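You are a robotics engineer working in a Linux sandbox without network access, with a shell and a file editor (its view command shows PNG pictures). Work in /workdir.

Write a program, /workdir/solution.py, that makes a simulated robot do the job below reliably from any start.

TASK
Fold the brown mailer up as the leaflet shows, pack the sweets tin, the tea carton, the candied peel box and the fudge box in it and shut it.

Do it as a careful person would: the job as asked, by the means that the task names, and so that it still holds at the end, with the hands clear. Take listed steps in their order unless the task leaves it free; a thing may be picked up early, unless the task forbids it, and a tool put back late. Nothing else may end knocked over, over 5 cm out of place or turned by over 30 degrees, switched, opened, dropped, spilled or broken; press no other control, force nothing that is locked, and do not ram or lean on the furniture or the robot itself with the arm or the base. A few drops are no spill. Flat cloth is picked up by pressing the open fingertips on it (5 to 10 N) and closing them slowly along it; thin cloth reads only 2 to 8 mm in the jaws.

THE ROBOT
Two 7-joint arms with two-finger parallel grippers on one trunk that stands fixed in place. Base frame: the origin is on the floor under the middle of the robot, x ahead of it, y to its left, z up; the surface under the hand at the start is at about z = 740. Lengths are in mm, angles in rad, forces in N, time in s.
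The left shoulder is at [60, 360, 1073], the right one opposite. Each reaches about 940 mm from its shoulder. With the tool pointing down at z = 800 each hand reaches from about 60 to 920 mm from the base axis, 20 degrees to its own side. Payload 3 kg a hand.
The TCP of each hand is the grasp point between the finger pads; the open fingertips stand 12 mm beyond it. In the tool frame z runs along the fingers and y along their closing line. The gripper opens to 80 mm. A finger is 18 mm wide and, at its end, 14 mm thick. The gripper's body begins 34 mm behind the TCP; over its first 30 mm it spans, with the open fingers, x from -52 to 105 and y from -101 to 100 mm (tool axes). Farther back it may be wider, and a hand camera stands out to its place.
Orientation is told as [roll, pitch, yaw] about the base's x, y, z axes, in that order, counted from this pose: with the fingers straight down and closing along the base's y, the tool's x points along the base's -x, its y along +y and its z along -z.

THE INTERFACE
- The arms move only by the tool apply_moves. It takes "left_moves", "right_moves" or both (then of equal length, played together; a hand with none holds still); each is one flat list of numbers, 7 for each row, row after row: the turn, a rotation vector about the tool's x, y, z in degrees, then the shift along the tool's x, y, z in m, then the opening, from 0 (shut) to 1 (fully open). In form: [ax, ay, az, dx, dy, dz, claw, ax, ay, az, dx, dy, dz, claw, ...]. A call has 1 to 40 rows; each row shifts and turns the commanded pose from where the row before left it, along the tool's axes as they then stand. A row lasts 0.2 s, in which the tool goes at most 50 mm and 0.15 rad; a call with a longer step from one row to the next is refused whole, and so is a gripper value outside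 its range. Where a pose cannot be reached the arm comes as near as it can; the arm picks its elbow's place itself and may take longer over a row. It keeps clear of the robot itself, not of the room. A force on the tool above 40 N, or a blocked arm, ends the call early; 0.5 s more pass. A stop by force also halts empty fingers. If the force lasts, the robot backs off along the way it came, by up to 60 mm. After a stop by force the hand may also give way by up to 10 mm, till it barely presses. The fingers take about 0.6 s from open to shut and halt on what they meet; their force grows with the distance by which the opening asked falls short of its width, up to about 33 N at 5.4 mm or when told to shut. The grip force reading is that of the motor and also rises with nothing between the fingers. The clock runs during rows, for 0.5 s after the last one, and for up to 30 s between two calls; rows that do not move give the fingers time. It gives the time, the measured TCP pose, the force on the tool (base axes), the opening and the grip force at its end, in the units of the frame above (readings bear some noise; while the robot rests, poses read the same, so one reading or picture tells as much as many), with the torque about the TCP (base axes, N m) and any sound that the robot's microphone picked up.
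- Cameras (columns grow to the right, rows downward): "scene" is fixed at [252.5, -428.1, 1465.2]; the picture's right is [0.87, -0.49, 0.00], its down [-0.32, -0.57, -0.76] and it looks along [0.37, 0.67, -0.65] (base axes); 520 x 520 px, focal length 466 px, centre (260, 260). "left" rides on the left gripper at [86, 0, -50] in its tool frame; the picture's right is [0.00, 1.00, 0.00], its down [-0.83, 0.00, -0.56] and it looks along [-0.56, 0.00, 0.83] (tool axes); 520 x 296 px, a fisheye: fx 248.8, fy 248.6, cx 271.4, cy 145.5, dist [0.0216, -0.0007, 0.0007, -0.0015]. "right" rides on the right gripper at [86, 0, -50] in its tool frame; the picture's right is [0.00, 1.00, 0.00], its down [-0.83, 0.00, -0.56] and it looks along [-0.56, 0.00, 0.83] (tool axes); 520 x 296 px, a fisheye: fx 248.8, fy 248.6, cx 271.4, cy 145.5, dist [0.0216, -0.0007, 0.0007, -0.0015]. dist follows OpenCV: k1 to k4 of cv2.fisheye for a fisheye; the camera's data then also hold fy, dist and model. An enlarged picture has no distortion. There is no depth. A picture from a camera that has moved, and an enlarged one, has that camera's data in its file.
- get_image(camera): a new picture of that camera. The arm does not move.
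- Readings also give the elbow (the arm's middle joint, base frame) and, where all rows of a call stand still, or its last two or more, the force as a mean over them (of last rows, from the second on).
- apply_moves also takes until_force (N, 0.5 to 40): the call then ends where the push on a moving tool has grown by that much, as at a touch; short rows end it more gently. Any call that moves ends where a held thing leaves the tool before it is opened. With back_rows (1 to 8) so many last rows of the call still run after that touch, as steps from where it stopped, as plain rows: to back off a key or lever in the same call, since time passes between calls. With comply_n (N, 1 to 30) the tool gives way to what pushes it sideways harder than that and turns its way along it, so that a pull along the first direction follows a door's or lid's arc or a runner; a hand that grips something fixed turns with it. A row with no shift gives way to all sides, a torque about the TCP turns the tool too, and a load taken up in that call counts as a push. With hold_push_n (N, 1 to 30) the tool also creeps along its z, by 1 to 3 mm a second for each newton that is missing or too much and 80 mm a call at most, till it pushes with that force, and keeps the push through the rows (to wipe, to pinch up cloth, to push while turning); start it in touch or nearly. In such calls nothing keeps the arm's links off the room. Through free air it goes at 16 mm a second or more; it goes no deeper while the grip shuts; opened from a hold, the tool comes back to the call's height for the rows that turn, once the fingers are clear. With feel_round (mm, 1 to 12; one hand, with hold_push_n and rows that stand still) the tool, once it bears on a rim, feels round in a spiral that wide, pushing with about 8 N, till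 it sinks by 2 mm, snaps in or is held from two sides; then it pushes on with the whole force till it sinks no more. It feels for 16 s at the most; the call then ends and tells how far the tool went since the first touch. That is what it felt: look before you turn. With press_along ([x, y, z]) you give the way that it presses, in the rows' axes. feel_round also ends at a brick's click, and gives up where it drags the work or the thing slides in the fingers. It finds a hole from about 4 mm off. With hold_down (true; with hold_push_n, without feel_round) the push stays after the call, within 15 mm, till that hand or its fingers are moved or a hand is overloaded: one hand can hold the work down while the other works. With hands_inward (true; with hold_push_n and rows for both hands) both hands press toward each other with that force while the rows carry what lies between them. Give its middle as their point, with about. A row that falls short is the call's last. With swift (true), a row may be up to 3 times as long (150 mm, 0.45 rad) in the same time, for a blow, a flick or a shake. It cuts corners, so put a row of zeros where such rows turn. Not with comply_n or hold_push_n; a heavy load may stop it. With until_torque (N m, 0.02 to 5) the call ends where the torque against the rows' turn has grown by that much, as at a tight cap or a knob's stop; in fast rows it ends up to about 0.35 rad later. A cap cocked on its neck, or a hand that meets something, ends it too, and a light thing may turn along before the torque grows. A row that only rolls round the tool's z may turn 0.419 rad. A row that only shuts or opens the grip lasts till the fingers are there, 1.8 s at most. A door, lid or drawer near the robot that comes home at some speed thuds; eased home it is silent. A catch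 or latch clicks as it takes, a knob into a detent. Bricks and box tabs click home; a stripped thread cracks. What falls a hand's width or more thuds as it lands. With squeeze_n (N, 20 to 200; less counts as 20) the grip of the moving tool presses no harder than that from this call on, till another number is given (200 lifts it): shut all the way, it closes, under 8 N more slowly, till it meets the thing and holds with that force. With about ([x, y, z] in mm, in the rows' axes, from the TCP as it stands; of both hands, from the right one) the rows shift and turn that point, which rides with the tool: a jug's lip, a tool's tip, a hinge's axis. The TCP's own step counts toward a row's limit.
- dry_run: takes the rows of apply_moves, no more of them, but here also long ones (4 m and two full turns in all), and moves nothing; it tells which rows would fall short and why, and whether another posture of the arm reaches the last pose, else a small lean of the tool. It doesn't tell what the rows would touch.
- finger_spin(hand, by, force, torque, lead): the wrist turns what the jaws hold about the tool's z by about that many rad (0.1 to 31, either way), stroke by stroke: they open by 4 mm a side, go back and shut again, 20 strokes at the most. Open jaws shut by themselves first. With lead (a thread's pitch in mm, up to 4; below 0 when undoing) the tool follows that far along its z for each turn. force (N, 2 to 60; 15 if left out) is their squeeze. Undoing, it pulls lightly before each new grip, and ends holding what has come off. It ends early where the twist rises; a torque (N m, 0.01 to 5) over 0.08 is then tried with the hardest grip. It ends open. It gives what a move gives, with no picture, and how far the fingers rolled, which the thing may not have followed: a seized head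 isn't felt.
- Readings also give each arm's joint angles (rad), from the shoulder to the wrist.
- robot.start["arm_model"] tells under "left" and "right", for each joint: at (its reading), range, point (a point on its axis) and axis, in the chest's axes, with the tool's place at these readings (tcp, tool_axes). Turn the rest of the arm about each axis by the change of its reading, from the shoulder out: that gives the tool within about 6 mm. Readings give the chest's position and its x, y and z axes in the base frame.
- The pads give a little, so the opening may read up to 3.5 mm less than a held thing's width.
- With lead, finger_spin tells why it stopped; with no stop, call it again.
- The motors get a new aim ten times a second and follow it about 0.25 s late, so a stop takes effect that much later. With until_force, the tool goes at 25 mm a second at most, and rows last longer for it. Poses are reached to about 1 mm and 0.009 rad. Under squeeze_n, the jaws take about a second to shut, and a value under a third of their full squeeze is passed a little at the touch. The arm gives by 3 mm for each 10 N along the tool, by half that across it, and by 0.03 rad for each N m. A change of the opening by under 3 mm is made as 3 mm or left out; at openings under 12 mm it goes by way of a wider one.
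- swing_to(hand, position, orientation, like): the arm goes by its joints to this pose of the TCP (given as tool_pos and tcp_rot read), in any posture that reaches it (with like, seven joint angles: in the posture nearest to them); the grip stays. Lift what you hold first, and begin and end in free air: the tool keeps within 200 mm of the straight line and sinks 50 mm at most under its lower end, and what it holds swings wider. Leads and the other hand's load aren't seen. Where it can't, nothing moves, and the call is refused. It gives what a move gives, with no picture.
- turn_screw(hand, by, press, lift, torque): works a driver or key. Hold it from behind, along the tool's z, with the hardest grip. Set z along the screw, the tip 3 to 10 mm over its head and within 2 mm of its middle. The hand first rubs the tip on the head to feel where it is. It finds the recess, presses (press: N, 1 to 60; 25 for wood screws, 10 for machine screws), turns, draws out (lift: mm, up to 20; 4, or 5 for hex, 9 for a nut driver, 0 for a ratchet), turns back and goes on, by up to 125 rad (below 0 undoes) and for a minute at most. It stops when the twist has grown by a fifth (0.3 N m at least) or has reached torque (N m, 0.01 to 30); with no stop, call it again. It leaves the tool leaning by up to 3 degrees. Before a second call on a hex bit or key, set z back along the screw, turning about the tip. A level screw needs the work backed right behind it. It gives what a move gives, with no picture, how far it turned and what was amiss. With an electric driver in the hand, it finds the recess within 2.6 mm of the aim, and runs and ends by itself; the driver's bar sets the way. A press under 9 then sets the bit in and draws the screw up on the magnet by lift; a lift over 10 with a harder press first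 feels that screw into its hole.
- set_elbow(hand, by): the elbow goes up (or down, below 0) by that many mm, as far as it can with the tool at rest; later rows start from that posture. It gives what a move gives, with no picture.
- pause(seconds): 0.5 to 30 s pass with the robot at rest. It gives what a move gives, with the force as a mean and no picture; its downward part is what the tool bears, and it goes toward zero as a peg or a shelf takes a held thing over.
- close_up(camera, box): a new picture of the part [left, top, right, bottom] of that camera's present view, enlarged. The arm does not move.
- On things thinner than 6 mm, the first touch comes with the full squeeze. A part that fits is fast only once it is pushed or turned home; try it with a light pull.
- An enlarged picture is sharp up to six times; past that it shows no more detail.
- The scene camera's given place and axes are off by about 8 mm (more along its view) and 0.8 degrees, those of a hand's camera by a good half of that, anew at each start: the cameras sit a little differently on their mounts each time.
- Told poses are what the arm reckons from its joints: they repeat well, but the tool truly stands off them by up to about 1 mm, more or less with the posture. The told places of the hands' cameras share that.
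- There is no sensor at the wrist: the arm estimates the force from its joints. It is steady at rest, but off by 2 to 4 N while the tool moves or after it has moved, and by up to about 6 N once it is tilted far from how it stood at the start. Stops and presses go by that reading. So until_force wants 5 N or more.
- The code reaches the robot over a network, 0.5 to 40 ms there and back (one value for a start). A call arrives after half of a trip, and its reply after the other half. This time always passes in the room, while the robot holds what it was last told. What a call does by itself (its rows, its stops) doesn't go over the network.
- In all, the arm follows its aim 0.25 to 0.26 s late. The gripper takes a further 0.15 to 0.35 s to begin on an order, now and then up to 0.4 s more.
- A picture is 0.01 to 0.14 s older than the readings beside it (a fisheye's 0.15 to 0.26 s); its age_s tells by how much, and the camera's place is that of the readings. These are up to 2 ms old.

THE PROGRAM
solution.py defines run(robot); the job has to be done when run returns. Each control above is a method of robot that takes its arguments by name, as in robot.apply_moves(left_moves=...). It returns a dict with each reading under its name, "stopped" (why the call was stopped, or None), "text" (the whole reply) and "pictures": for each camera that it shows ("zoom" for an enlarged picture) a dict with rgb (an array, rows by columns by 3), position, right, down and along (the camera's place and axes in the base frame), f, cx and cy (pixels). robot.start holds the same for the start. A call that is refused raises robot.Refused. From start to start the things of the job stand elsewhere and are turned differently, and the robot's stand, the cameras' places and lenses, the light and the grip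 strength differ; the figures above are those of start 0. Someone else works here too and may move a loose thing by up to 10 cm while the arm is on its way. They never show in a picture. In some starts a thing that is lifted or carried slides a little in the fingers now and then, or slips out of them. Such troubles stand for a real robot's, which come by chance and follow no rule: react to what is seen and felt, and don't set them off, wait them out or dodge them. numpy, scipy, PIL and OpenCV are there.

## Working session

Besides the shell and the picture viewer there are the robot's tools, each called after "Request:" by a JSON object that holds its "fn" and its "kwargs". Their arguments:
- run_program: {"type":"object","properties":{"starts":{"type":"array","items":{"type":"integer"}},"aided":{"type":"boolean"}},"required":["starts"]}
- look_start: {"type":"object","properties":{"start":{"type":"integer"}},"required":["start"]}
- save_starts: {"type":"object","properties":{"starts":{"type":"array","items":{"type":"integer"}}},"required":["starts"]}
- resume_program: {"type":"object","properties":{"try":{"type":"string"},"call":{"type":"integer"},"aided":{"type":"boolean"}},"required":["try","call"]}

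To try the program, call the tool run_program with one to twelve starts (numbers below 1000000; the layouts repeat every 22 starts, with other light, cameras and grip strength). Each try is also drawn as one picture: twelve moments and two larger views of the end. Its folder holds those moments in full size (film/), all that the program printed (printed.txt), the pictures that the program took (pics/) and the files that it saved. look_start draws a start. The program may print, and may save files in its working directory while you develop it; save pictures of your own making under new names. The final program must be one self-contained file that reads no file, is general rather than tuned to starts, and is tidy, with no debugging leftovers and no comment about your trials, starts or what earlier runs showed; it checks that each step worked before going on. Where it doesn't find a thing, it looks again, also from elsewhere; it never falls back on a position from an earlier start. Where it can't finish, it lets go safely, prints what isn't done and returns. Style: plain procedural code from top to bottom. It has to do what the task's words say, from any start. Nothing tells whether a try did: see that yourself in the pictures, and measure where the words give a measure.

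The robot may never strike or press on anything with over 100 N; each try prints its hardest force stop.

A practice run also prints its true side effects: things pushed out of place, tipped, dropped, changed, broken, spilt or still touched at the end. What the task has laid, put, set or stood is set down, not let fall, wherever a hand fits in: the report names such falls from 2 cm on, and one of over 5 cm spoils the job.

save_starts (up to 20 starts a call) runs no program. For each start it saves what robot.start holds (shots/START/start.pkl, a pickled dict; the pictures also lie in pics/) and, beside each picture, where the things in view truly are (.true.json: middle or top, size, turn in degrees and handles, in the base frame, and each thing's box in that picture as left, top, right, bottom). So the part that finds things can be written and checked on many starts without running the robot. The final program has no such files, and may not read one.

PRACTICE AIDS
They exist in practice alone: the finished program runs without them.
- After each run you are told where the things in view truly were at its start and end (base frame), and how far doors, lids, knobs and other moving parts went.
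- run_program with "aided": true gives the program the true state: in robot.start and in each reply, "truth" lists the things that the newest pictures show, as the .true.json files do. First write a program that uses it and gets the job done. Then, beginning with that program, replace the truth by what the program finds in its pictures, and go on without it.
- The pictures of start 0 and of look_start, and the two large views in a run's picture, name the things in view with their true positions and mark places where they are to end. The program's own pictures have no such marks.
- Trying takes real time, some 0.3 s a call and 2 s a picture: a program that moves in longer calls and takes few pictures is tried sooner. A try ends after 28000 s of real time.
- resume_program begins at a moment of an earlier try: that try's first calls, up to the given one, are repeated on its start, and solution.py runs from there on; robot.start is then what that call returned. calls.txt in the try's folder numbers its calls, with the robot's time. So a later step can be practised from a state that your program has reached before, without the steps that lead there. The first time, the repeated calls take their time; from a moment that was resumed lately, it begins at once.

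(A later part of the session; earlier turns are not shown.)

```bash
cd /workdir; cat src/c_see.py; cat dev/v1.py
```

```text
# ---------------------------------------------------------------- pictures

def make_view(camera, picture):
    """A picture with its colours split into hue, set right for the camera's cast, and brightness."""
    log = np.log(picture['rgb'].astype(np.float32) + 8)
    hue = cv2.GaussianBlur(log[..., (0, 2)] - log[..., 1:2], (0, 0), 0.6)
    light = log.mean(2)
    if camera not in S.cast:
        S.cast[camera] = np.median(hue[(np.abs(hue).max(2) < 0.22) & (light > 4.1)], 0) - TABLE_HUE / 4
    usable = cv2.erode((light > 2.7).astype(np.float32), np.ones((3, 3)))
    if camera in HANDS:
        for u, v, reach in ((picture['cx'] + k * (18 + 1.2 * S.gap[camera]), 243, 40) for k in (-1, 1)):
            cv2.circle(usable, (int(u), v), reach, 0, -1)
        usable[245:] = 0
    return SimpleNamespace(camera=camera, picture=picture, hue=(hue - S.cast[camera]).astype(np.float32),
                           light=light, usable=usable, likeness={},
                           axes=np.array([picture[k] for k in ('right', 'down', 'along')]).T)


def likeness(view, name):
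    """How much each pixel has the colour of the card or of one of the goods, from 0 to 1."""
    if name not in view.likeness:
        line = (GOODS[name][1] if name in GOODS else CARD_HUE) - TABLE_HUE
        size = np.linalg.norm(line)
        along = (view.hue - TABLE_HUE) @ line / size ** 2
        across = np.abs((view.hue - TABLE_HUE) @ (line[1], -line[0])) / size ** 2
        if name in GOODS:
            like = np.clip(along / 0.6, 0, 1) * np.clip(3 - 8 * across / (np.abs(along) + 0.2), 0, 1)
        else:
            like = np.clip(np.minimum(along, 6 - 2.5 * along), 0, 1) * np.clip(3 - 6 * across, 0, 1)
        view.likeness[name] = like.astype(np.float32)
    return view.likeness[name]


def eye(view, mounts=None):
    """The camera's frame, with the error of its mount taken out."""
    error = (mounts or S.mounts)[view.camera]
    T = frame(view.axes, view.picture['position'])
    return T @ frame(rx(error[3]) @ ry(error[4]) @ rz(error[5]), error[:3])


def project(view, points, mounts=None):
    picture = view.picture
    p = seen_from(eye(view, mounts), points)
    radius = np.hypot(p[..., 0], p[..., 1]) + 1e-9
    angle = np.arctan2(radius, p[..., 2])
    if picture.get('model') == 'fisheye':
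        bent = np.minimum(angle, 1.5)
        bent = bent * (1 + sum(k * bent ** (2 * i + 2) for i, k in enumerate(picture['dist'])))
    else:
        bent = np.tan(np.minimum(angle, 1.5))
    focal = np.array([picture['f'], picture.get('fy', picture['f'])])
    return p[..., :2] * (bent / radius)[..., None] * focal + (picture['cx'] - 0.5, picture['cy'] - 0.5)


def sample(image, pixels):
    return cv2.remap(image, np.atleast_3d(pixels).reshape(len(pixels), -1, 2).astype(np.float32), None,
                     cv2.INTER_LINEAR)


def first_hit(frames, origin, rays):
    """For each ray, how far it goes till it meets one of the pieces."""
    nearest = np.full(len(rays), np.inf)
    for name, T in frames.items():
        piece = SLABS[name]
        start, ways = seen_from(T, origin), rays @ T[:3, :3]
        far = (piece.half - start[2]) / np.where(np.abs(ways[:, 2]) < 1e-6, 1e-6, ways[:, 2])
        inside = ((start[:2] + far[:, None] * ways[:, :2]) @ piece.normals.T < piece.limits + 0.5).all(1)
        nearest = np.where(inside & (far > 0), np.minimum(nearest, far), nearest)
    return nearest


def rim(view, state, only=None):
    """The edges of a thing as a view would show them: points, outward ways, and which are its silhouette."""
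    frames = pieces(state)
    origin = eye(view)[:3, 3]
    names, local, points, ways = [], [], [], []
    for name in only or frames:
        piece, T = SLABS[name], frames[name]
        start = seen_from(T, origin)
        way = unit(np.cross(piece.tangents, piece.points - start))
        way *= np.sign(np.cross(piece.tangents, (0, 0, 1))[:, None] @ way[..., None] + 1e-9)[:, 0]
        edge = piece.points + np.sign(way) * (0, 0, piece.half)
        names += [name] * len(edge)
        local.append(edge)
        points.append(carry(T, edge))
        ways.append(way @ T[:3, :3].T)
    names, local, points, ways = np.array(names), np.vstack(local), np.vstack(points), np.vstack(ways)
    depth = np.linalg.norm(points - origin, axis=1)
    pixels = project(view, points)
    across = project(view, points + ways) - pixels
    scale = np.linalg.norm(across, axis=1)
    beyond = first_hit(frames, origin, unit(points + 4 * ways - origin))
    shown = (first_hit(frames, origin, unit(points - origin)) > depth - 6) & (scale > 0.05)
    shown &= sample(view.usable, pixels)[:, 0] > 0.9
    return SimpleNamespace(names=names[shown], local=local[shown], pixels=pixels[shown], scale=scale[shown],
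                           across=unit(across[shown]), free=np.isinf(beyond[shown]),
                           step=np.abs(beyond - depth)[shown] > 12)


def measure(view, state, reach):
    """Where the picture has the silhouette's edges, searched within reach of where the state puts them."""
    edges = rim(view, state)
    pixels, across, scale = edges.pixels[edges.free], edges.across[edges.free], edges.scale[edges.free]
    if not len(pixels):
        return None
    span = np.maximum(reach * scale, 2.5)[:, None]
    offsets = np.arange(-int(span.max()) - 4, int(span.max()) + 5)
    along = pixels[:, None] + offsets[:, None] * across[:, None]
    profile = sample(likeness(view, state['name']), along)
    drop = ndimage.correlate1d(profile, np.array([1, 1, 1, 0, -1, -1, -1]) / 3, mode='nearest')
    drop *= ndimage.minimum_filter1d(sample(view.usable, along), 7) > 0.9
    best = np.argmax(drop * np.exp(-0.5 * (offsets / span) ** 2) * (np.abs(offsets) <= span), 1)
    best = np.clip(best, 1, len(offsets) - 2)
    a, b, c = (drop[np.arange(len(best)), best + k] for k in (-1, 0, 1))
    shift = offsets[best] + np.clip(0.5 * (a - c) / np.minimum(a - 2 * b + c, -1e-3), -0.5, 0.5)
    return SimpleNamespace(view=view, names=edges.names[edges.free], local=edges.local[edges.free], scale=scale,
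                           across=across, found=pixels + shift[:, None] * across, weight=np.where(b > 0.2, b, 0))


def misfit(marks, state, mounts):
    """How many pixels each measured edge lies off the model."""
    frames = pieces(state)
    errors = []
    for mark in marks:
        points = np.zeros_like(mark.local)
        for name, T in frames.items():
            points[mark.names == name] = carry(T, mark.local[mark.names == name])
        errors.append(((project(mark.view, points, mounts) - mark.found) * mark.across).sum(1))
    return np.concatenate(errors)


def fit(views, state, spread, reaches=(12, 6, 3, 2), cameras=()):
    """Fits a thing's outline to the pictures. Spread names what is free, and how uncertain it is.

    The mounts of the given cameras are fitted along with it. Gives the new state and how many mm of the
    outline the pictures bear out, with the share of the outline in view that this is.
    """
    keys = list(spread)
    sigma = np.concatenate([list(spread.values())] + [[6] * 3 + [0.6] * 3 if camera == 'scene' else
                                                      [3] * 3 + [0.3] * 3 for camera in cameras])

    def unpack(x):
        values = x * sigma
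        mounts = dict(zip(cameras, values[len(keys):].reshape(-1, 6)))
        return {**state, **{key: state.get(key, 0) + v for key, v in zip(keys, values)}}, {**S.mounts, **mounts}

    x = np.concatenate([np.zeros(len(keys))] + [S.mounts[camera] for camera in cameras]) / sigma
    for reach in reaches:
        now, S.mounts = unpack(x)
        marks = [mark for mark in (measure(view, now, reach) for view in views) if mark]
        if not marks:
            return state, 0, 0
        weight, scale = (np.concatenate([getattr(mark, key) for mark in marks]) for key in ('weight', 'scale'))
        error = misfit(marks, *unpack(x))
        slope = np.array([misfit(marks, *unpack(x + 0.01 * e)) - error for e in np.eye(len(x))]).T / 0.01
        for _ in range(4):
            trust = weight / (1 + (error / np.maximum(0.7, reach * scale / 3)) ** 2) / 9
            change = -np.linalg.solve(slope.T * trust @ slope + np.eye(len(x)), slope.T @ (trust * error) + x)
            x, error = x + change, error + slope @ change
    now, S.mounts = unpack(x)
    good = (weight > 0) & (np.abs(error) < np.maximum(1.2, 1.5 * scale))
    return now, 5 * good.sum(), good.mean()


def table_grid(T, x_range, y_range, cell, z=0):
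    """Points over a part of the table, as rows along the frame's x and columns along its y."""
    x, y = np.meshgrid(np.arange(*x_range, cell), np.arange(*y_range, cell), indexing='ij')
    return carry(T, np.dstack([x, y, np.full(x.shape, z)]))


def from_above(views, images, points):
    """The mean of the views' images at the given points, and how many views show each point."""
    total = count = 0
    for view, image in zip(views, images):
        pixels = project(view, points)
        shown = sample(view.usable, pixels) > 0.9
        total, count = total + shown * sample(image.astype(np.float32), pixels), count + shown
    return total / np.maximum(count, 1), count


def footprint(state, T, x_range, y_range, cell):
    """A mask of what a thing covers, on the grid of table_grid."""
    mask = np.zeros((len(np.arange(*x_range, cell)), len(np.arange(*y_range, cell))), np.uint8)
    for name, piece in pieces(state).items():
        corners = SLABS[name].corners
        corners = seen_from(T, carry(piece, np.c_[corners, np.zeros(len(corners))]))[:, :2]
        cv2.fillPoly(mask, [np.int32(16 * (corners - (x_range[0], y_range[0]))[:, ::-1] / cell)], 1, shift=4)
    return mask


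def search_blank(views):
    """The place where the flat blank's outline best matches the card colour, anywhere in front of the robot."""
    cell, half, x_range, y_range = 6, 330, (-100, 1350), (-1050, 1050)
    base = flat(0, 0, 0)
    card, count = from_above(views, [likeness(view, 'mailer') ** 2 for view in views],
                             table_grid(base, x_range, y_range, cell, 3))
    card = ((card - 0.5) * (count > 0)).astype(np.float32)
    best = -np.inf
    for yaw in range(0, 360, 4):
        state = dict(name='mailer', x=0, y=0, yaw=yaw)
        mask = footprint(state, base, (-half, half), (-half, half), cell)
        template = 2.0 * mask - cv2.dilate(mask, np.ones((11, 11)))
        _, score, _, (j, i) = cv2.minMaxLoc(cv2.matchTemplate(card, template.astype(np.float32), cv2.TM_CCORR))
        if score > best:
            best = score
            found = {**state, 'x': x_range[0] + half + i * cell, 'y': y_range[0] + half + j * cell, 'yaw': wrap(yaw)}
    return found


import sys,pickle,json,glob,time; sys.path.insert(0,'dev')
for f in ('a_head','c_see'): exec(open(f'src/{f}.py').read())
from PIL import Image
from col import things
np.set_printoptions(precision=1,suppress=True,linewidth=200)
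def draw(v,state,k=2):
    im=cv2.resize(v.picture['rgb'],None,fx=k,fy=k,interpolation=cv2.INTER_CUBIC); e=rim(v,state)
    for p,f,s in zip(e.pixels,e.free,e.step):
        if f or s: cv2.circle(im,tuple(np.round((p+0.5)*k-0.5).astype(int).tolist()),1,(255,0,0) if f else (0,0,255),-1)
    return im
def reset():
    S.cast={}; S.mounts={c:np.zeros(6) for c in('left','right','scene')}; S.gap={'left':80,'right':80}
if __name__=='__main__':
  ims=[]
  for i in range(20):
    s=pickle.load(open(f'shots/{i}/start.pkl','rb')); m=things(i)['brown mailer']; reset(); t0=time.time()
    V=[make_view(c,s['pictures'][c]) for c in('left','right','scene')]
    st=search_blank(V); t1=time.time(); e0=np.array([st['x']-m['centre'][0],st['y']-m['centre'][1],wrap(st['yaw']-m['yaw'])])
    st,n,q=fit(V,st,dict(x=30,y=30,yaw=10),(30,20,12,6,3,2),('left','right','scene'))
    print(i,e0,np.array([st['x']-m['centre'][0],st['y']-m['centre'][1],wrap(st['yaw']-m['yaw'])]),n,round(q,2),f'{t1-t0:.1f} {time.time()-t1:.1f}',*S.mounts.values())
    if i in(0,7): ims.append(np.hstack([draw(v,st) for v in V[:2]]))
  Image.fromarray(np.vstack(ims)).save('pics/a.png')
```

```bash
cd /workdir; cat dev/lib0.py dev/ops.py
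```

```text
import numpy as np, time, pickle
from scipy.spatial.transform import Rotation as Rot
from PIL import Image
np.set_printoptions(precision=1, suppress=True, linewidth=200)
R0 = np.diag([-1., 1., -1.])
class S: pass
class Abort(Exception): pass
G = S()
def T_of(R, p):
    T = np.eye(4); T[:3,:3] = R; T[:3,3] = p; return T
def meas(h, r=None):
    r = r or G.r
    return T_of(Rot.from_euler('xyz', r[h+'_tcp_rot']).as_matrix() @ R0, r[h+'_tool_pos'])
def init(robot):
    G.robot = robot; G.r = robot.start
    G.cmd = {h: meas(h) for h in ('left','right')}
    G.claw = {h: float(np.clip(G.r[h+'_opening']/80,0,1)) for h in ('left','right')}
def rz(d): return Rot.from_euler('z', d, degrees=True).as_matrix()
def ry(d): return Rot.from_euler('y', d, degrees=True).as_matrix()
def rx(d): return Rot.from_euler('x', d, degrees=True).as_matrix()
def interp(A, B, t):
    rv = Rot.from_matrix(A[:3,:3].T @ B[:3,:3]).as_rotvec()
    return T_of(A[:3,:3] @ Rot.from_rotvec(rv*t).as_matrix(), A[:3,3]*(1-t)+B[:3,3]*t)
def nsteps(A, B, step, turn=0.14):
    a = np.linalg.norm(Rot.from_matrix(A[:3,:3].T @ B[:3,:3]).as_rotvec())
    return max(1, int(np.ceil(max(np.linalg.norm(A[:3,3]-B[:3,3])/step, a/turn)-1e-6)))
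def row(A, B, claw):
    D = np.linalg.inv(A) @ B
    return list(np.degrees(Rot.from_matrix(D[:3,:3]).as_rotvec())) + list(D[:3,3]/1000) + [float(claw)]
def move(step=40, claw=None, turn=0.14, **kw):
    """left=[T or (T,claw mm),...]"""
    paths = {h: kw.pop(h) for h in ('left','right') if h in kw}
    paths = {h: (p if isinstance(p, list) else [p]) for h, p in paths.items()}
    if claw is not None:
        for h in paths: G.claw[h] = (claw[h] if isinstance(claw, dict) else claw)/80
    n = max(len(p) for p in paths.values())
    seq = {h: [(G.cmd[h], G.claw[h])] for h in paths}
    for i in range(n):
        goal = {}
        for h in paths:
            g = paths[h][min(i,len(paths[h])-1)]
            goal[h] = (g[0], g[1]/80) if isinstance(g, tuple) else (g, seq[h][-1][1])
        k = max(nsteps(seq[h][-1][0], goal[h][0], step, turn) for h in paths)
        for h in paths:
            A,c = seq[h][-1]
            seq[h] += [(interp(A, goal[h][0], (j+1)/k), float(np.clip(c+(goal[h][1]-c)*(j+1)/k,0,1))) for j in range(k)]
    m = len(next(iter(seq.values())))-1
    for a in range(0, m, 40):
        b = min(m, a+40)
        args = {h+'_moves': [float(v) for j in range(a,b) for v in row(seq[h][j][0], seq[h][j+1][0], seq[h][j+1][1])] for h in paths}
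        G.r = G.robot.apply_moves(**args, **kw); G.n+=1
        for h in paths: G.cmd[h], G.claw[h] = seq[h][b]
        open('log.txt','a').write(repr({k:v for k,v in G.r.items() if k not in('pictures','truth','text')})+'\n')
        ex=[l for l in G.r['text'].split('\n') if l and not l.startswith(('clock','left_','right_','chest','left joints','right joints','stops so far'))]
        if ex and not G.r['stopped']: print('   NOTE', ex)
        if G.r['stopped']:
            print('STOPPED', G.r['stopped'], ex)
            for h in G.cmd: G.cmd[h] = meas(h)
            if 'limit' in G.r['stopped'] or 'block' in G.r['stopped']: st('fail'); raise Abort()
            break
        for h in paths:
            e = meas(h)[:3,3]-G.cmd[h][:3,3]
            if np.linalg.norm(e) > 6+0.7*np.linalg.norm(G.r[h+'_force']):
                print('SHORT', h, e); st('fail'); raise Abort()
    return G.r
G.n=0
def truth(name, r=None):
    for t in (r or G.r).get('truth', []):
        if t['name'] == name: return t
def angles(r=None):
    return {t['name'][13:]: t['now'] for t in (r or G.r).get('truth', []) if 'now' in t and t['name'].startswith('brown')}
def show(tag=''):
    r = G.r
    s = f"[{tag}] t={r['clock']}"
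    for h in ('left','right'):
        s += f" | {h[0]} err {meas(h)[:3,3]-G.cmd[h][:3,3]} F {np.array(r[h+'_force'])} o {r[h+'_opening']}"
    print(s)
def mp(x, y, z, yaw=0, tx=0, ty=0):
    """fingertip middle at box-frame x,y,z; yaw 0 = camera toward -y of box, fingers closing along box x"""
    R = rx(tx) @ ry(ty) @ rz(yaw+90) @ R0
    return G.B @ T_of(R, np.array([x,y,z]) - 12*R[:,2])
def tip(h):
    return (np.linalg.inv(G.B) @ meas(h) @ [0,0,12,1])[:3]
def st(tag='', keys=None):
    r = G.r; s = f"[{tag}] t={r['clock']}"
    for h in ('left','right'):
        if tip(h)[2]<230 or h in getattr(G,'show',()): s += f" |{h[0]} {tip(h)} F{np.round(G.B[:3,:3].T@np.array(r[h+'_force'])).astype(int)} o{r[h+'_opening']:.1f}/{r[h+'_gripper_force']:.0f}"
    a = angles(); a.update(derived())
    s += ' '+' '.join(f"{''.join(w[0] for w in k.split())}={v:.0f}" for k,v in a.items() if abs(v)>0.4)
    m = truth('brown mailer')
    if m: s += f" M{(np.linalg.inv(G.B)@(m['centre']+[1]))[:3]} {m['yaw']:.0f}/{m['tilt']}"
    print(s)
def setB(x,y,yaw): G.B = T_of(rz(yaw), [x,y,740])
def proj(c,P):
    d=np.array(P)-np.array(c['position']); return c['f']*(d@c['right'])/(d@c['along'])+c['cx'], c['f']*(d@c['down'])/(d@c['along'])+c['cy']
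G.ims=[]
def snap(x=0,y=0,z=30,w=90):
    sc = G.sc; u,v = proj(sc,(G.B@[x,y,z,1])[:3])
    u=np.clip(u,w,520-w); v=np.clip(v,w,520-w)
    G.ims.append(G.robot.close_up(camera='scene', box=[int(u-w),int(v-w),int(u+w),int(v+w)])['pictures']['zoom']['rgb'])
def sheet(name="sheet.png", n=3):
    ims=list(G.ims)
    while len(ims)%n: ims.append(np.zeros_like(ims[0]))
    Image.fromarray(np.vstack([np.hstack(ims[i:i+n]) for i in range(0,len(ims),n)])).save(name)
def cs(a): return np.cos(np.radians(a)), np.sin(np.radians(a))
def dry(**paths):
    args={}
    for h,p in paths.items():
        seq=[G.cmd[h]]+(p if isinstance(p,list) else [p])
        args[h+'_moves']=[float(v) for j in range(len(seq)-1) for v in row(seq[j],seq[j+1],G.claw[h])]
    return G.robot.dry_run(**args)

def run(robot):
    init(robot); load_model(robot.start.get('arm_model') or pickle.load(open('/workdir/shots/4/start.pkl','rb'))['arm_model']); G.sc=robot.start['pictures'].get('scene') or robot.get_image(camera='scene')['pictures']['scene']
    try: main(robot)
    except Abort: print('aborted')
    if G.ims: sheet()
def trueB():
    m=truth('brown mailer'); yaw=m['yaw']; c=np.array(m['centre'][:2])
    setB(c[0],c[1],yaw)
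def derived():
    out={}; Bi=np.linalg.inv(G.B); a=angles()
    for nm,d,ks in (('back wall',1,('right back ear','left back ear')),('front wall',-1,('right front ear','left front ear'))):
        for k in ks:
            t=truth('brown mailer '+k)
            if t and nm not in a:
                ax=Bi[:3,:3]@t['axis']; ax=ax*np.sign(ax[2]+1e-3*d*ax[1]); out[nm]=np.degrees(np.arctan2(ax[2],d*ax[1]))
    return out
OTHER={'left':'right','right':'left'}
SG={'left':-1,'right':1}
def ang(name):
    return angles().get(name)
def look():
    G.robot.get_image(camera='scene'); 
def up(h,dz):
    T=G.cmd[h].copy(); T[2,3]+=dz; return T
def back(h,d,T=None):
    return (G.cmd[h] if T is None else T)@T_of(np.eye(3),[0,0,-d])
def park(h,z=230):
    return mp(SG[h]*180,0,z,SG[h]*60)
def wall_grip(h,x,th=90,lean=0,d=38,dz=0):
    c,s=cs(th)
    return mp(x,-59-d*c,1.5+d*s+dz,SG[h]*90,90-th,SG[h]*lean)
def edge(th,L=61.5):
    c,sn=cs(th); return -59-L*c-1.5*sn, 1.5+L*sn-1.5*c
def front_lift(H='left'):
    L=OTHER[H]; s=SG[H]
    hold=lambda dz,dy=0: mp(s*60,45+dy,3+9*np.sin(np.radians(25))+dz,s*90,0,s*25)
    pin=lambda y,z: mp(-s*60,y-14,z,-s*90)
    move(**{H:hold(80),L:pin(-126,80)},claw={H:80,L:0})
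    move(**{H:hold(5),L:pin(-126,5)},step=20)
    move(**{H:hold(-10,-2),L:pin(-126,-3)},step=2.5); st('hold')
    z0=tip(L)[2]
    move(**{L:[pin(-126,z0-0.8),pin(-120.5,z0-0.8),pin(-120.5+8,z0-2)],H:[hold(-10,-2),hold(-10,-2),hold(-10,-5)]},step=1.5); st('pre')
    for ths in ((5,10,15,20),(25,30,35),(40,45,50)):
        P=[]
        for th in ths:
            ye,ze=edge(th,61.5-np.interp(th,(0,50),(8,6)))
            P.append(pin(ye,z0-1.5+ze))
        move(**{L:P},step=5); st(f'th{th}')
    move(**{L:[pin(-112,45),pin(-128,35),pin(-128,3)],H:hold(-8,-2)},step=15); st('rel')
    P=[]
    for th in (10,15,20,30,40,50,60,70,80,88):
        ye,ze=edge(th); P.append(pin(ye+np.interp(th,(10,40,90),(2,4,4)),z0+max(2,ze-12)))
    move(**{L:P},step=6); st(f'th{th}')
    move(**{L:pin(-112,55)},step=15); st('rel')
    move(**{H:hold(30),L:pin(-125,100)},step=20); st('up')
    move(**{H:[hold(150),park(H)],L:pin(-100,150)})
def front_twist(h,th0,x):
    if th0<45: raise Abort()
    g=lambda th,dz=0: wall_grip(h,x,th,0,38,dz)
    move(**{h:[back(h,70,g(th0)),g(th0)]},claw=40,step=25); st('at')
    move(**{h:[g(th0)]*4},claw=0); st('grip')
    move(**{h:[g(90,-1.5),g(105,-1.5),g(114,-1.5)]},turn=0.08); st('twist')
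    move(**{h:[g(100,-1),g(90,0)]},turn=0.08); st('back')
    move(**{h:[g(90)]*3},claw=40); st('open')
def about(T,p,R):
    """turn pose T by box-frame rotation R about box-frame point p"""
    p=np.array(p,float); return G.B@T_of(R,p-R@p)@np.linalg.inv(G.B)@T
def rep(tag,*names):
    a=angles(); print(tag,G.r['clock'],{n:a.get(n) for n in names})
def ear_pose(h,al,sy,rho=38,z=28,tx=0,lean=10):
    s=SG[h]; c,sn=cs(al)
    e=np.array([c,-sy*sn]); n=np.array([sn,sy*c])
    p=np.array([90,sy*59])+rho*e+(1.5+9*abs(n[0])+14*abs(n[1]))*n
    return mp(s*p[0],p[1],z,s*90,tx,s*lean)
def front_ear(h,top=150):
    P=lambda al: ear_pose(h,al,-1,tx=10*min(1,max(al,0)/90))
    move(**{h:[back(h,70,P(-12)),P(-12)]},claw=0,step=30); st('ear0')
    move(**{h:[P(a) for a in np.arange(0,top+1,15)]},step=12); st('ear1')
    G.r=G.robot.pause(seconds=4)
    move(**{h:[P(top-20),P(top-45),P(top-70),up(h,0)@np.eye(4)][:3]},step=15); st('ear2')
    move(**{h:back(h,70)})
def side_pose(h,uA,z,w,y=-8,ty=0):
    """uA: pad plane of the inner finger"""
    return (mp(SG[h]*(uA+w/2),y,z,0,0,SG[h]*ty),w)
def cam(h):
    r=G.robot.get_image(camera=h); im=r['pictures'][h]['rgb']; G.r['truth']=r.get('truth',[])
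    G.ims.append(np.vstack([im,np.zeros((520-296,520,3),np.uint8)]) if any(i.shape[0]==520 for i in G.ims) else im)
def side_wall(h,hold):
    H=OTHER[h]; s=SG[h]
    A=lambda u,z,w=0,**k: side_pose(h,u,z,w,**k)
    def arc(th,w=0,r=126,low=10,ty=15):
        c,sn=cs(th); u=93+r*c+1.5*sn; z=1.5+r*sn
        c2,s2=cs(ty); d=14+w/2
        return (mp(s*(u+d*c2-low*s2),-8,z-d*s2-low*c2,0,0,s*ty),w)
    rolled=about(hold,[-s*93,0,0],ry(-s*14))
    move(**{h:[A(232,120),A(234,18,ty=15)],H:[rolled,rolled]},step=30); cam(H); st('rolled')
    move(**{h:[A(224,20,ty=15),arc(16)],H:[rolled,hold]},step=5); cam(H); st('engaged')
    move(**{h:[arc(t) for t in (24,32,40)]},step=12); cam(H); st('40')
    move(**{h:[arc(50,10),arc(60,25),arc(70,44,ty=8),arc(80,44,low=25,ty=0)]},step=12); cam(H); st('80')
    move(**{h:[A(109,88,44)]},step=12); cam(H); st('raised')
    move(**{h:[A(98,84,44),A(89,78,44)]},step=5); cam(H); st('over1')
    move(**{h:[A(80,70,44),A(72,66,44)]},step=5); cam(H); st('over2')
    move(**{h:[A(64,60,44),A(62,42,44)]},step=6); cam(H); st('down')
    move(**{h:[A(67.5,27,44)]},step=6); cam(H); st('down2')
    for w in (30,20,14,11):
        move(**{h:[A(89.5-w/2,27,w)]*3}); st(f'w{w}')
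    cam(H)
    move(**{h:[A(89.5-15,27,30)]*3}); st('open')
    move(**{h:[A(89.5-15,90,30)]},step=20); cam(H); st('away')
def press_pose(h,x,y,dz,dy=0,lean=25):
    s=SG[h]
    return mp(x,y+dy,3+9*np.sin(np.radians(lean))+dz,s*90,0,s*lean)
def front_pad(H='left'):
    L=OTHER[H]; s=SG[H]
    hold=lambda dz,dy=0: press_pose(H,s*60,45,dz,dy)
    def pad(y,z,w=80,tx=4,lean=0):
        c,sn=cs(tx); return (mp(-s*55,y+w/2*c,z+w/2*sn,-s*90,tx,-s*lean),w)
    move(**{H:hold(80),L:pad(-127,80)},claw={H:80,L:80})
    move(**{H:hold(5),L:pad(-127,6)},step=20)
    move(**{H:hold(-8,-2),L:pad(-127,-1.5)},step=2.5); st('hold')
    z0=tip(L)[2]-40*np.sin(np.radians(4))
    move(**{L:[pad(-127,z0-0.5),pad(-120.5,z0-0.5),pad(-120.5+4,z0-1)],H:[hold(-8,-2),hold(-8,-2),hold(-8,-4)]},step=1.5); st('pre')
    for ths in ((5,10,15),(20,25,30),(35,40,45)):
        P=[]
        for th in ths:
            ye,ze=edge(th,61.5-4)
            P.append(pad(ye,z0-1+ze))
        move(**{L:P},step=5); st(f'th{th}')
    P=[]
    for th,w,low,tx,lean in ((55,60,6,4,5),(65,45,10,3,10),(75,30,13,2,15),(85,16,15,0,20)):
        ye,ze=edge(th); P.append(pad(ye,ze-low,w,tx,lean))
    g=wall_grip(L,-s*55,90,25,46)
    move(**{L:P+[(g,10),(g,0),(g,0)],H:hold(-6,-2)},step=10); st('grip')
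    move(**{H:hold(30)},step=20); st('up')
    move(**{H:[hold(100),park(H)]})
def twist(L,top=122):
    s=SG[L]
    g=lambda th,dz=0: wall_grip(L,s*55,th,25,46,dz)
    move(**{L:[g(90,-2),g(105,-2),g(top,-2)]},turn=0.1); cam(L); st('twist')
    G.r=G.robot.pause(seconds=3)
    move(**{L:[g(105,-2),g(90,0)]},turn=0.1); st('back')
def base_pose(L,th,phi):
    s=SG[L]
    return about(wall_grip(L,s*55,phi,25,46),[0,59,1.5],rx(-th))
def raise_base(L,top=58):
    H=OTHER[L]; s=SG[H]
    hold=lambda dz,dy=0: press_pose(H,s*50,137,dz,dy)
    move(**{H:[hold(100),hold(5)]},claw=80,step=30)
    move(**{H:[hold(-5,-2)]},step=2.5); st('press')
    f=lambda th: base_pose(L,th,np.interp(th,(0,30,60),(90,65,58)))
    move(**{L:[f(t) for t in np.linspace(10,top,6)]},step=15); cam(L); st('raised')
    G.r=G.robot.pause(seconds=1.5)
    move(**{L:[f(t) for t in np.linspace(top-10,0,6)]},step=15); st('lowered')
    move(**{H:[hold(3),mp(s*50,110,60,s*90,0,s*25),mp(s*70,60,130,s*90,0,s*25)]},step=15); cam(H); st('free')
def refresh():
    G.r['truth']=G.robot.get_image(camera='scene').get('truth',[])
def unfold():
    T=G.cmd['left'].copy(); T[0,3]=max(T[0,3],450); T[1,3]=min(T[1,3],380)
    move(left=T,step=45)
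def byaw(): return np.degrees(np.arctan2(G.B[1,0],G.B[0,0]))
def drag(h,x,y,yaw):
    g=lambda dz=0: wall_grip(h,SG[h]*40,90,15,42,dz)
    move(**{h:[(back(h,60,g()),50),(g(),50)]},step=30)
    move(**{h:[g()]*2},claw=0); st('grip')
    B0=G.B.copy(); setB(x,y,yaw); B1=G.B.copy(); P=[]
    for t in np.linspace(0,1,7)[1:]:
        piv=T_of(np.eye(3),[0,55,0]); G.B=interp(B0@piv,B1@piv,t)@np.linalg.inv(piv); P.append(g())
    move(**{h:P},step=20,turn=0.1); refresh(); st('dragged')
    move(**{h:[g()]*2},claw=50)
    move(**{h:[(back(h,70),80)]},step=30); refresh(); st('up')
def flap_hold(h,dz,x=200):
    return mp(SG[h]*x,0,3+dz,SG[h]*90)
def pad_pose(h,x,d,y,z,tx):
    """lower edge of the pad of the finger on side d (-1 front, +1 back) at y,z; tx>0 leans outward"""
    c,sn=cs(tx); return mp(x,y-d*40*c,z+40*sn,SG[h]*90,-d*tx)
def hinge_pt(d,r,th):
    c,sn=cs(th); return d*(59+r*c+1.5*sn), 1.5+r*sn-1.5*c
def front_a(h):
    H=OTHER[h]; x=SG[h]*30
    P=lambda y,z,tx=-0.7: mp(x,y-9*cs(tx)[0],z-9*cs(tx)[1],0,tx)
    hold=lambda dz,dy=0: mp(0,12+dy,3+9*cs(15)[1]+dz,180,-15)
    move(**{H:hold(80),h:P(-127,80)},claw={H:80,h:0},step=45)
    move(**{H:hold(5),h:P(-127,5)},step=25)
    move(**{H:hold(-8,-2),h:P(-127,-1.5)},step=2.5)
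    z0=max(tip(h)[2],-0.5)+1.6
    e=-120
    move(**{h:[P(-127,z0),P(-127,z0),P(e,z0)]},step=2)
    for i in range(8):
        f=-(G.B[:3,:3].T@G.r[h+'_force'])[1]
        if f>8: break
        e+=min(2,(9.5-f)/1.8); move(**{h:P(e,z0)},step=0.8)
    dy=tip(h)[1]+9+120.5; ov=e+120.5-dy; st(f'fed {e:.1f} {ov:.1f}')
    move(**{h:[P(e+0.5,z0+7)]},step=1); st('lift')
    def A(th):
        y,z=hinge_pt(-1,61.5-ov,th); return P(y+dy,z+z0,np.interp(th,(15,50),(-0.7,8)))
    move(**{h:[A(t) for t in range(10,31,5)]},step=1.4); st('30')
    move(**{h:[A(t) for t in range(35,56,5)]},step=2); st('55')
    move(**{h:[P(-112,42,8),P(-130,35),P(-135,70)],H:[hold(-7,-2),hold(-7,-2),hold(60)]},step=15); st('rel')
def pin(h,x,y,z,lean=20):
    return mp(x,y-14,z+9*cs(lean)[1],SG[h]*90,0,SG[h]*lean)
def front_b(h,top=145):
    H=OTHER[h]; P=lambda y,z: pin(h,SG[h]*55,y,z)
    hold=lambda dz: press_pose(H,SG[H]*60,90,dz,0,18)
    move(**{h:[P(-128,60),P(-126,4)],H:[hold(60),hold(5)]},step=30)
    move(**{H:hold(-6)},step=3); st('hold2')
    Q=[]
    for th in (10,15,20,30,40,50,60,70,80,90):
        y,z=hinge_pt(-1,61.5,th); Q.append(P(y+np.interp(th,(10,40),(2,3)),max(4,z-13)))
    move(**{h:Q[:5]},step=4); st('40')
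    move(**{h:Q[5:]},step=8); st('90')
    C=lambda th: P(*hinge_pt(-1,49,th))
    move(**{h:[C(t) for t in np.linspace(100,top,5)]},step=8); st('top')
    G.r=G.robot.pause(seconds=4)
    move(**{h:[C(t) for t in np.linspace(top-15,75,4)]},step=15); st('rel')
    move(**{h:up(h,70),H:hold(100)},step=30); refresh(); st('up')
    if ang('front wall')<70: raise Abort()
def fgrip(h,th=90,dz=0,x=55,lean=20): return wall_grip(h,SG[h]*x,th,lean,44,dz)
def grip_front(h):
    move(**{h:[(back(h,60,fgrip(h)),50),(fgrip(h),50)]},step=30)
    move(**{h:[fgrip(h)]*2},claw=0); st('grip')
def let_go(h):
    move(**{h:[G.cmd[h]]*2},claw=50)
    move(**{h:[(back(h,70),80)]},step=30)
def slide(h,x,y,yaw):
    B0=G.B.copy(); setB(x,y,yaw); B1=G.B.copy(); P=[]
    for t in np.linspace(0,1,7)[1:]:
        piv=T_of(np.eye(3),[0,55,0]); G.B=interp(B0@piv,B1@piv,t)@np.linalg.inv(piv); P.append(fgrip(h))
    move(**{h:P},step=20,turn=0.1); refresh(); st('dragged')
def crease_back(h,top=58):
    H=OTHER[h]
    hold=lambda dz,dy=0: press_pose(H,SG[H]*55,137,dz,dy,18)
    move(**{H:[hold(100),hold(5)]},claw=80,step=40)
    move(**{H:[hold(-5,-2)]},step=3); st('press')
    f=lambda th: about(fgrip(h,np.interp(th,(0,40,60),(90,70,68))),[0,59,1.5],rx(-th))
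    move(**{h:[f(t) for t in np.linspace(10,top,6)]},step=15); st('raised'); snap(0,0,50,130)
    G.r=G.robot.pause(seconds=1.5)
    move(**{h:[f(t) for t in np.linspace(top-10,0,6)]},step=15); st('lowered')
    move(**{H:[hold(3),mp(SG[H]*60,115,50,SG[H]*90,0,SG[H]*18),mp(SG[H]*150,60,90,SG[H]*90)]},step=15); refresh(); st('free')
    move(**{H:[flap_hold(H,40),flap_hold(H,5)]},step=30)
    move(**{H:flap_hold(H,-5)},step=3); st('hold2')
    let_go(h)
def back3(h,x=0,top=150):
    H=OTHER[h]; P=lambda y,z,tx=0: pad_pose(h,x,1,y,z,tx)
    move(**{h:[mp(x,0,150,SG[h]*90),P(310,150),P(305,40)]},claw=80,step=45); refresh(); st('behind'); snap(0,100,50,130)
    def A(th):
        y,z=hinge_pt(1,235,th); return P(y,max(z-20,30))
    for ths in ((10,15,20,25),(30,37,45,55),(65,75,90)):
        move(**{h:[A(t) for t in ths]},step=15); st(f'th{ths[-1]}')
    C=lambda th: P(*hinge_pt(1,215,th),0)
    move(**{h:[C(t) for t in np.linspace(100,top,6)]},step=25); st('top'); snap(0,0,50,130)
    G.r=G.robot.pause(seconds=4)
    move(**{h:[C(t) for t in np.linspace(top-10,75,7)]},step=30); st('rel')
    move(**{h:up(h,60),H:flap_hold(H,100)},step=30); refresh(); st('up'); snap(0,0,50,130)
```

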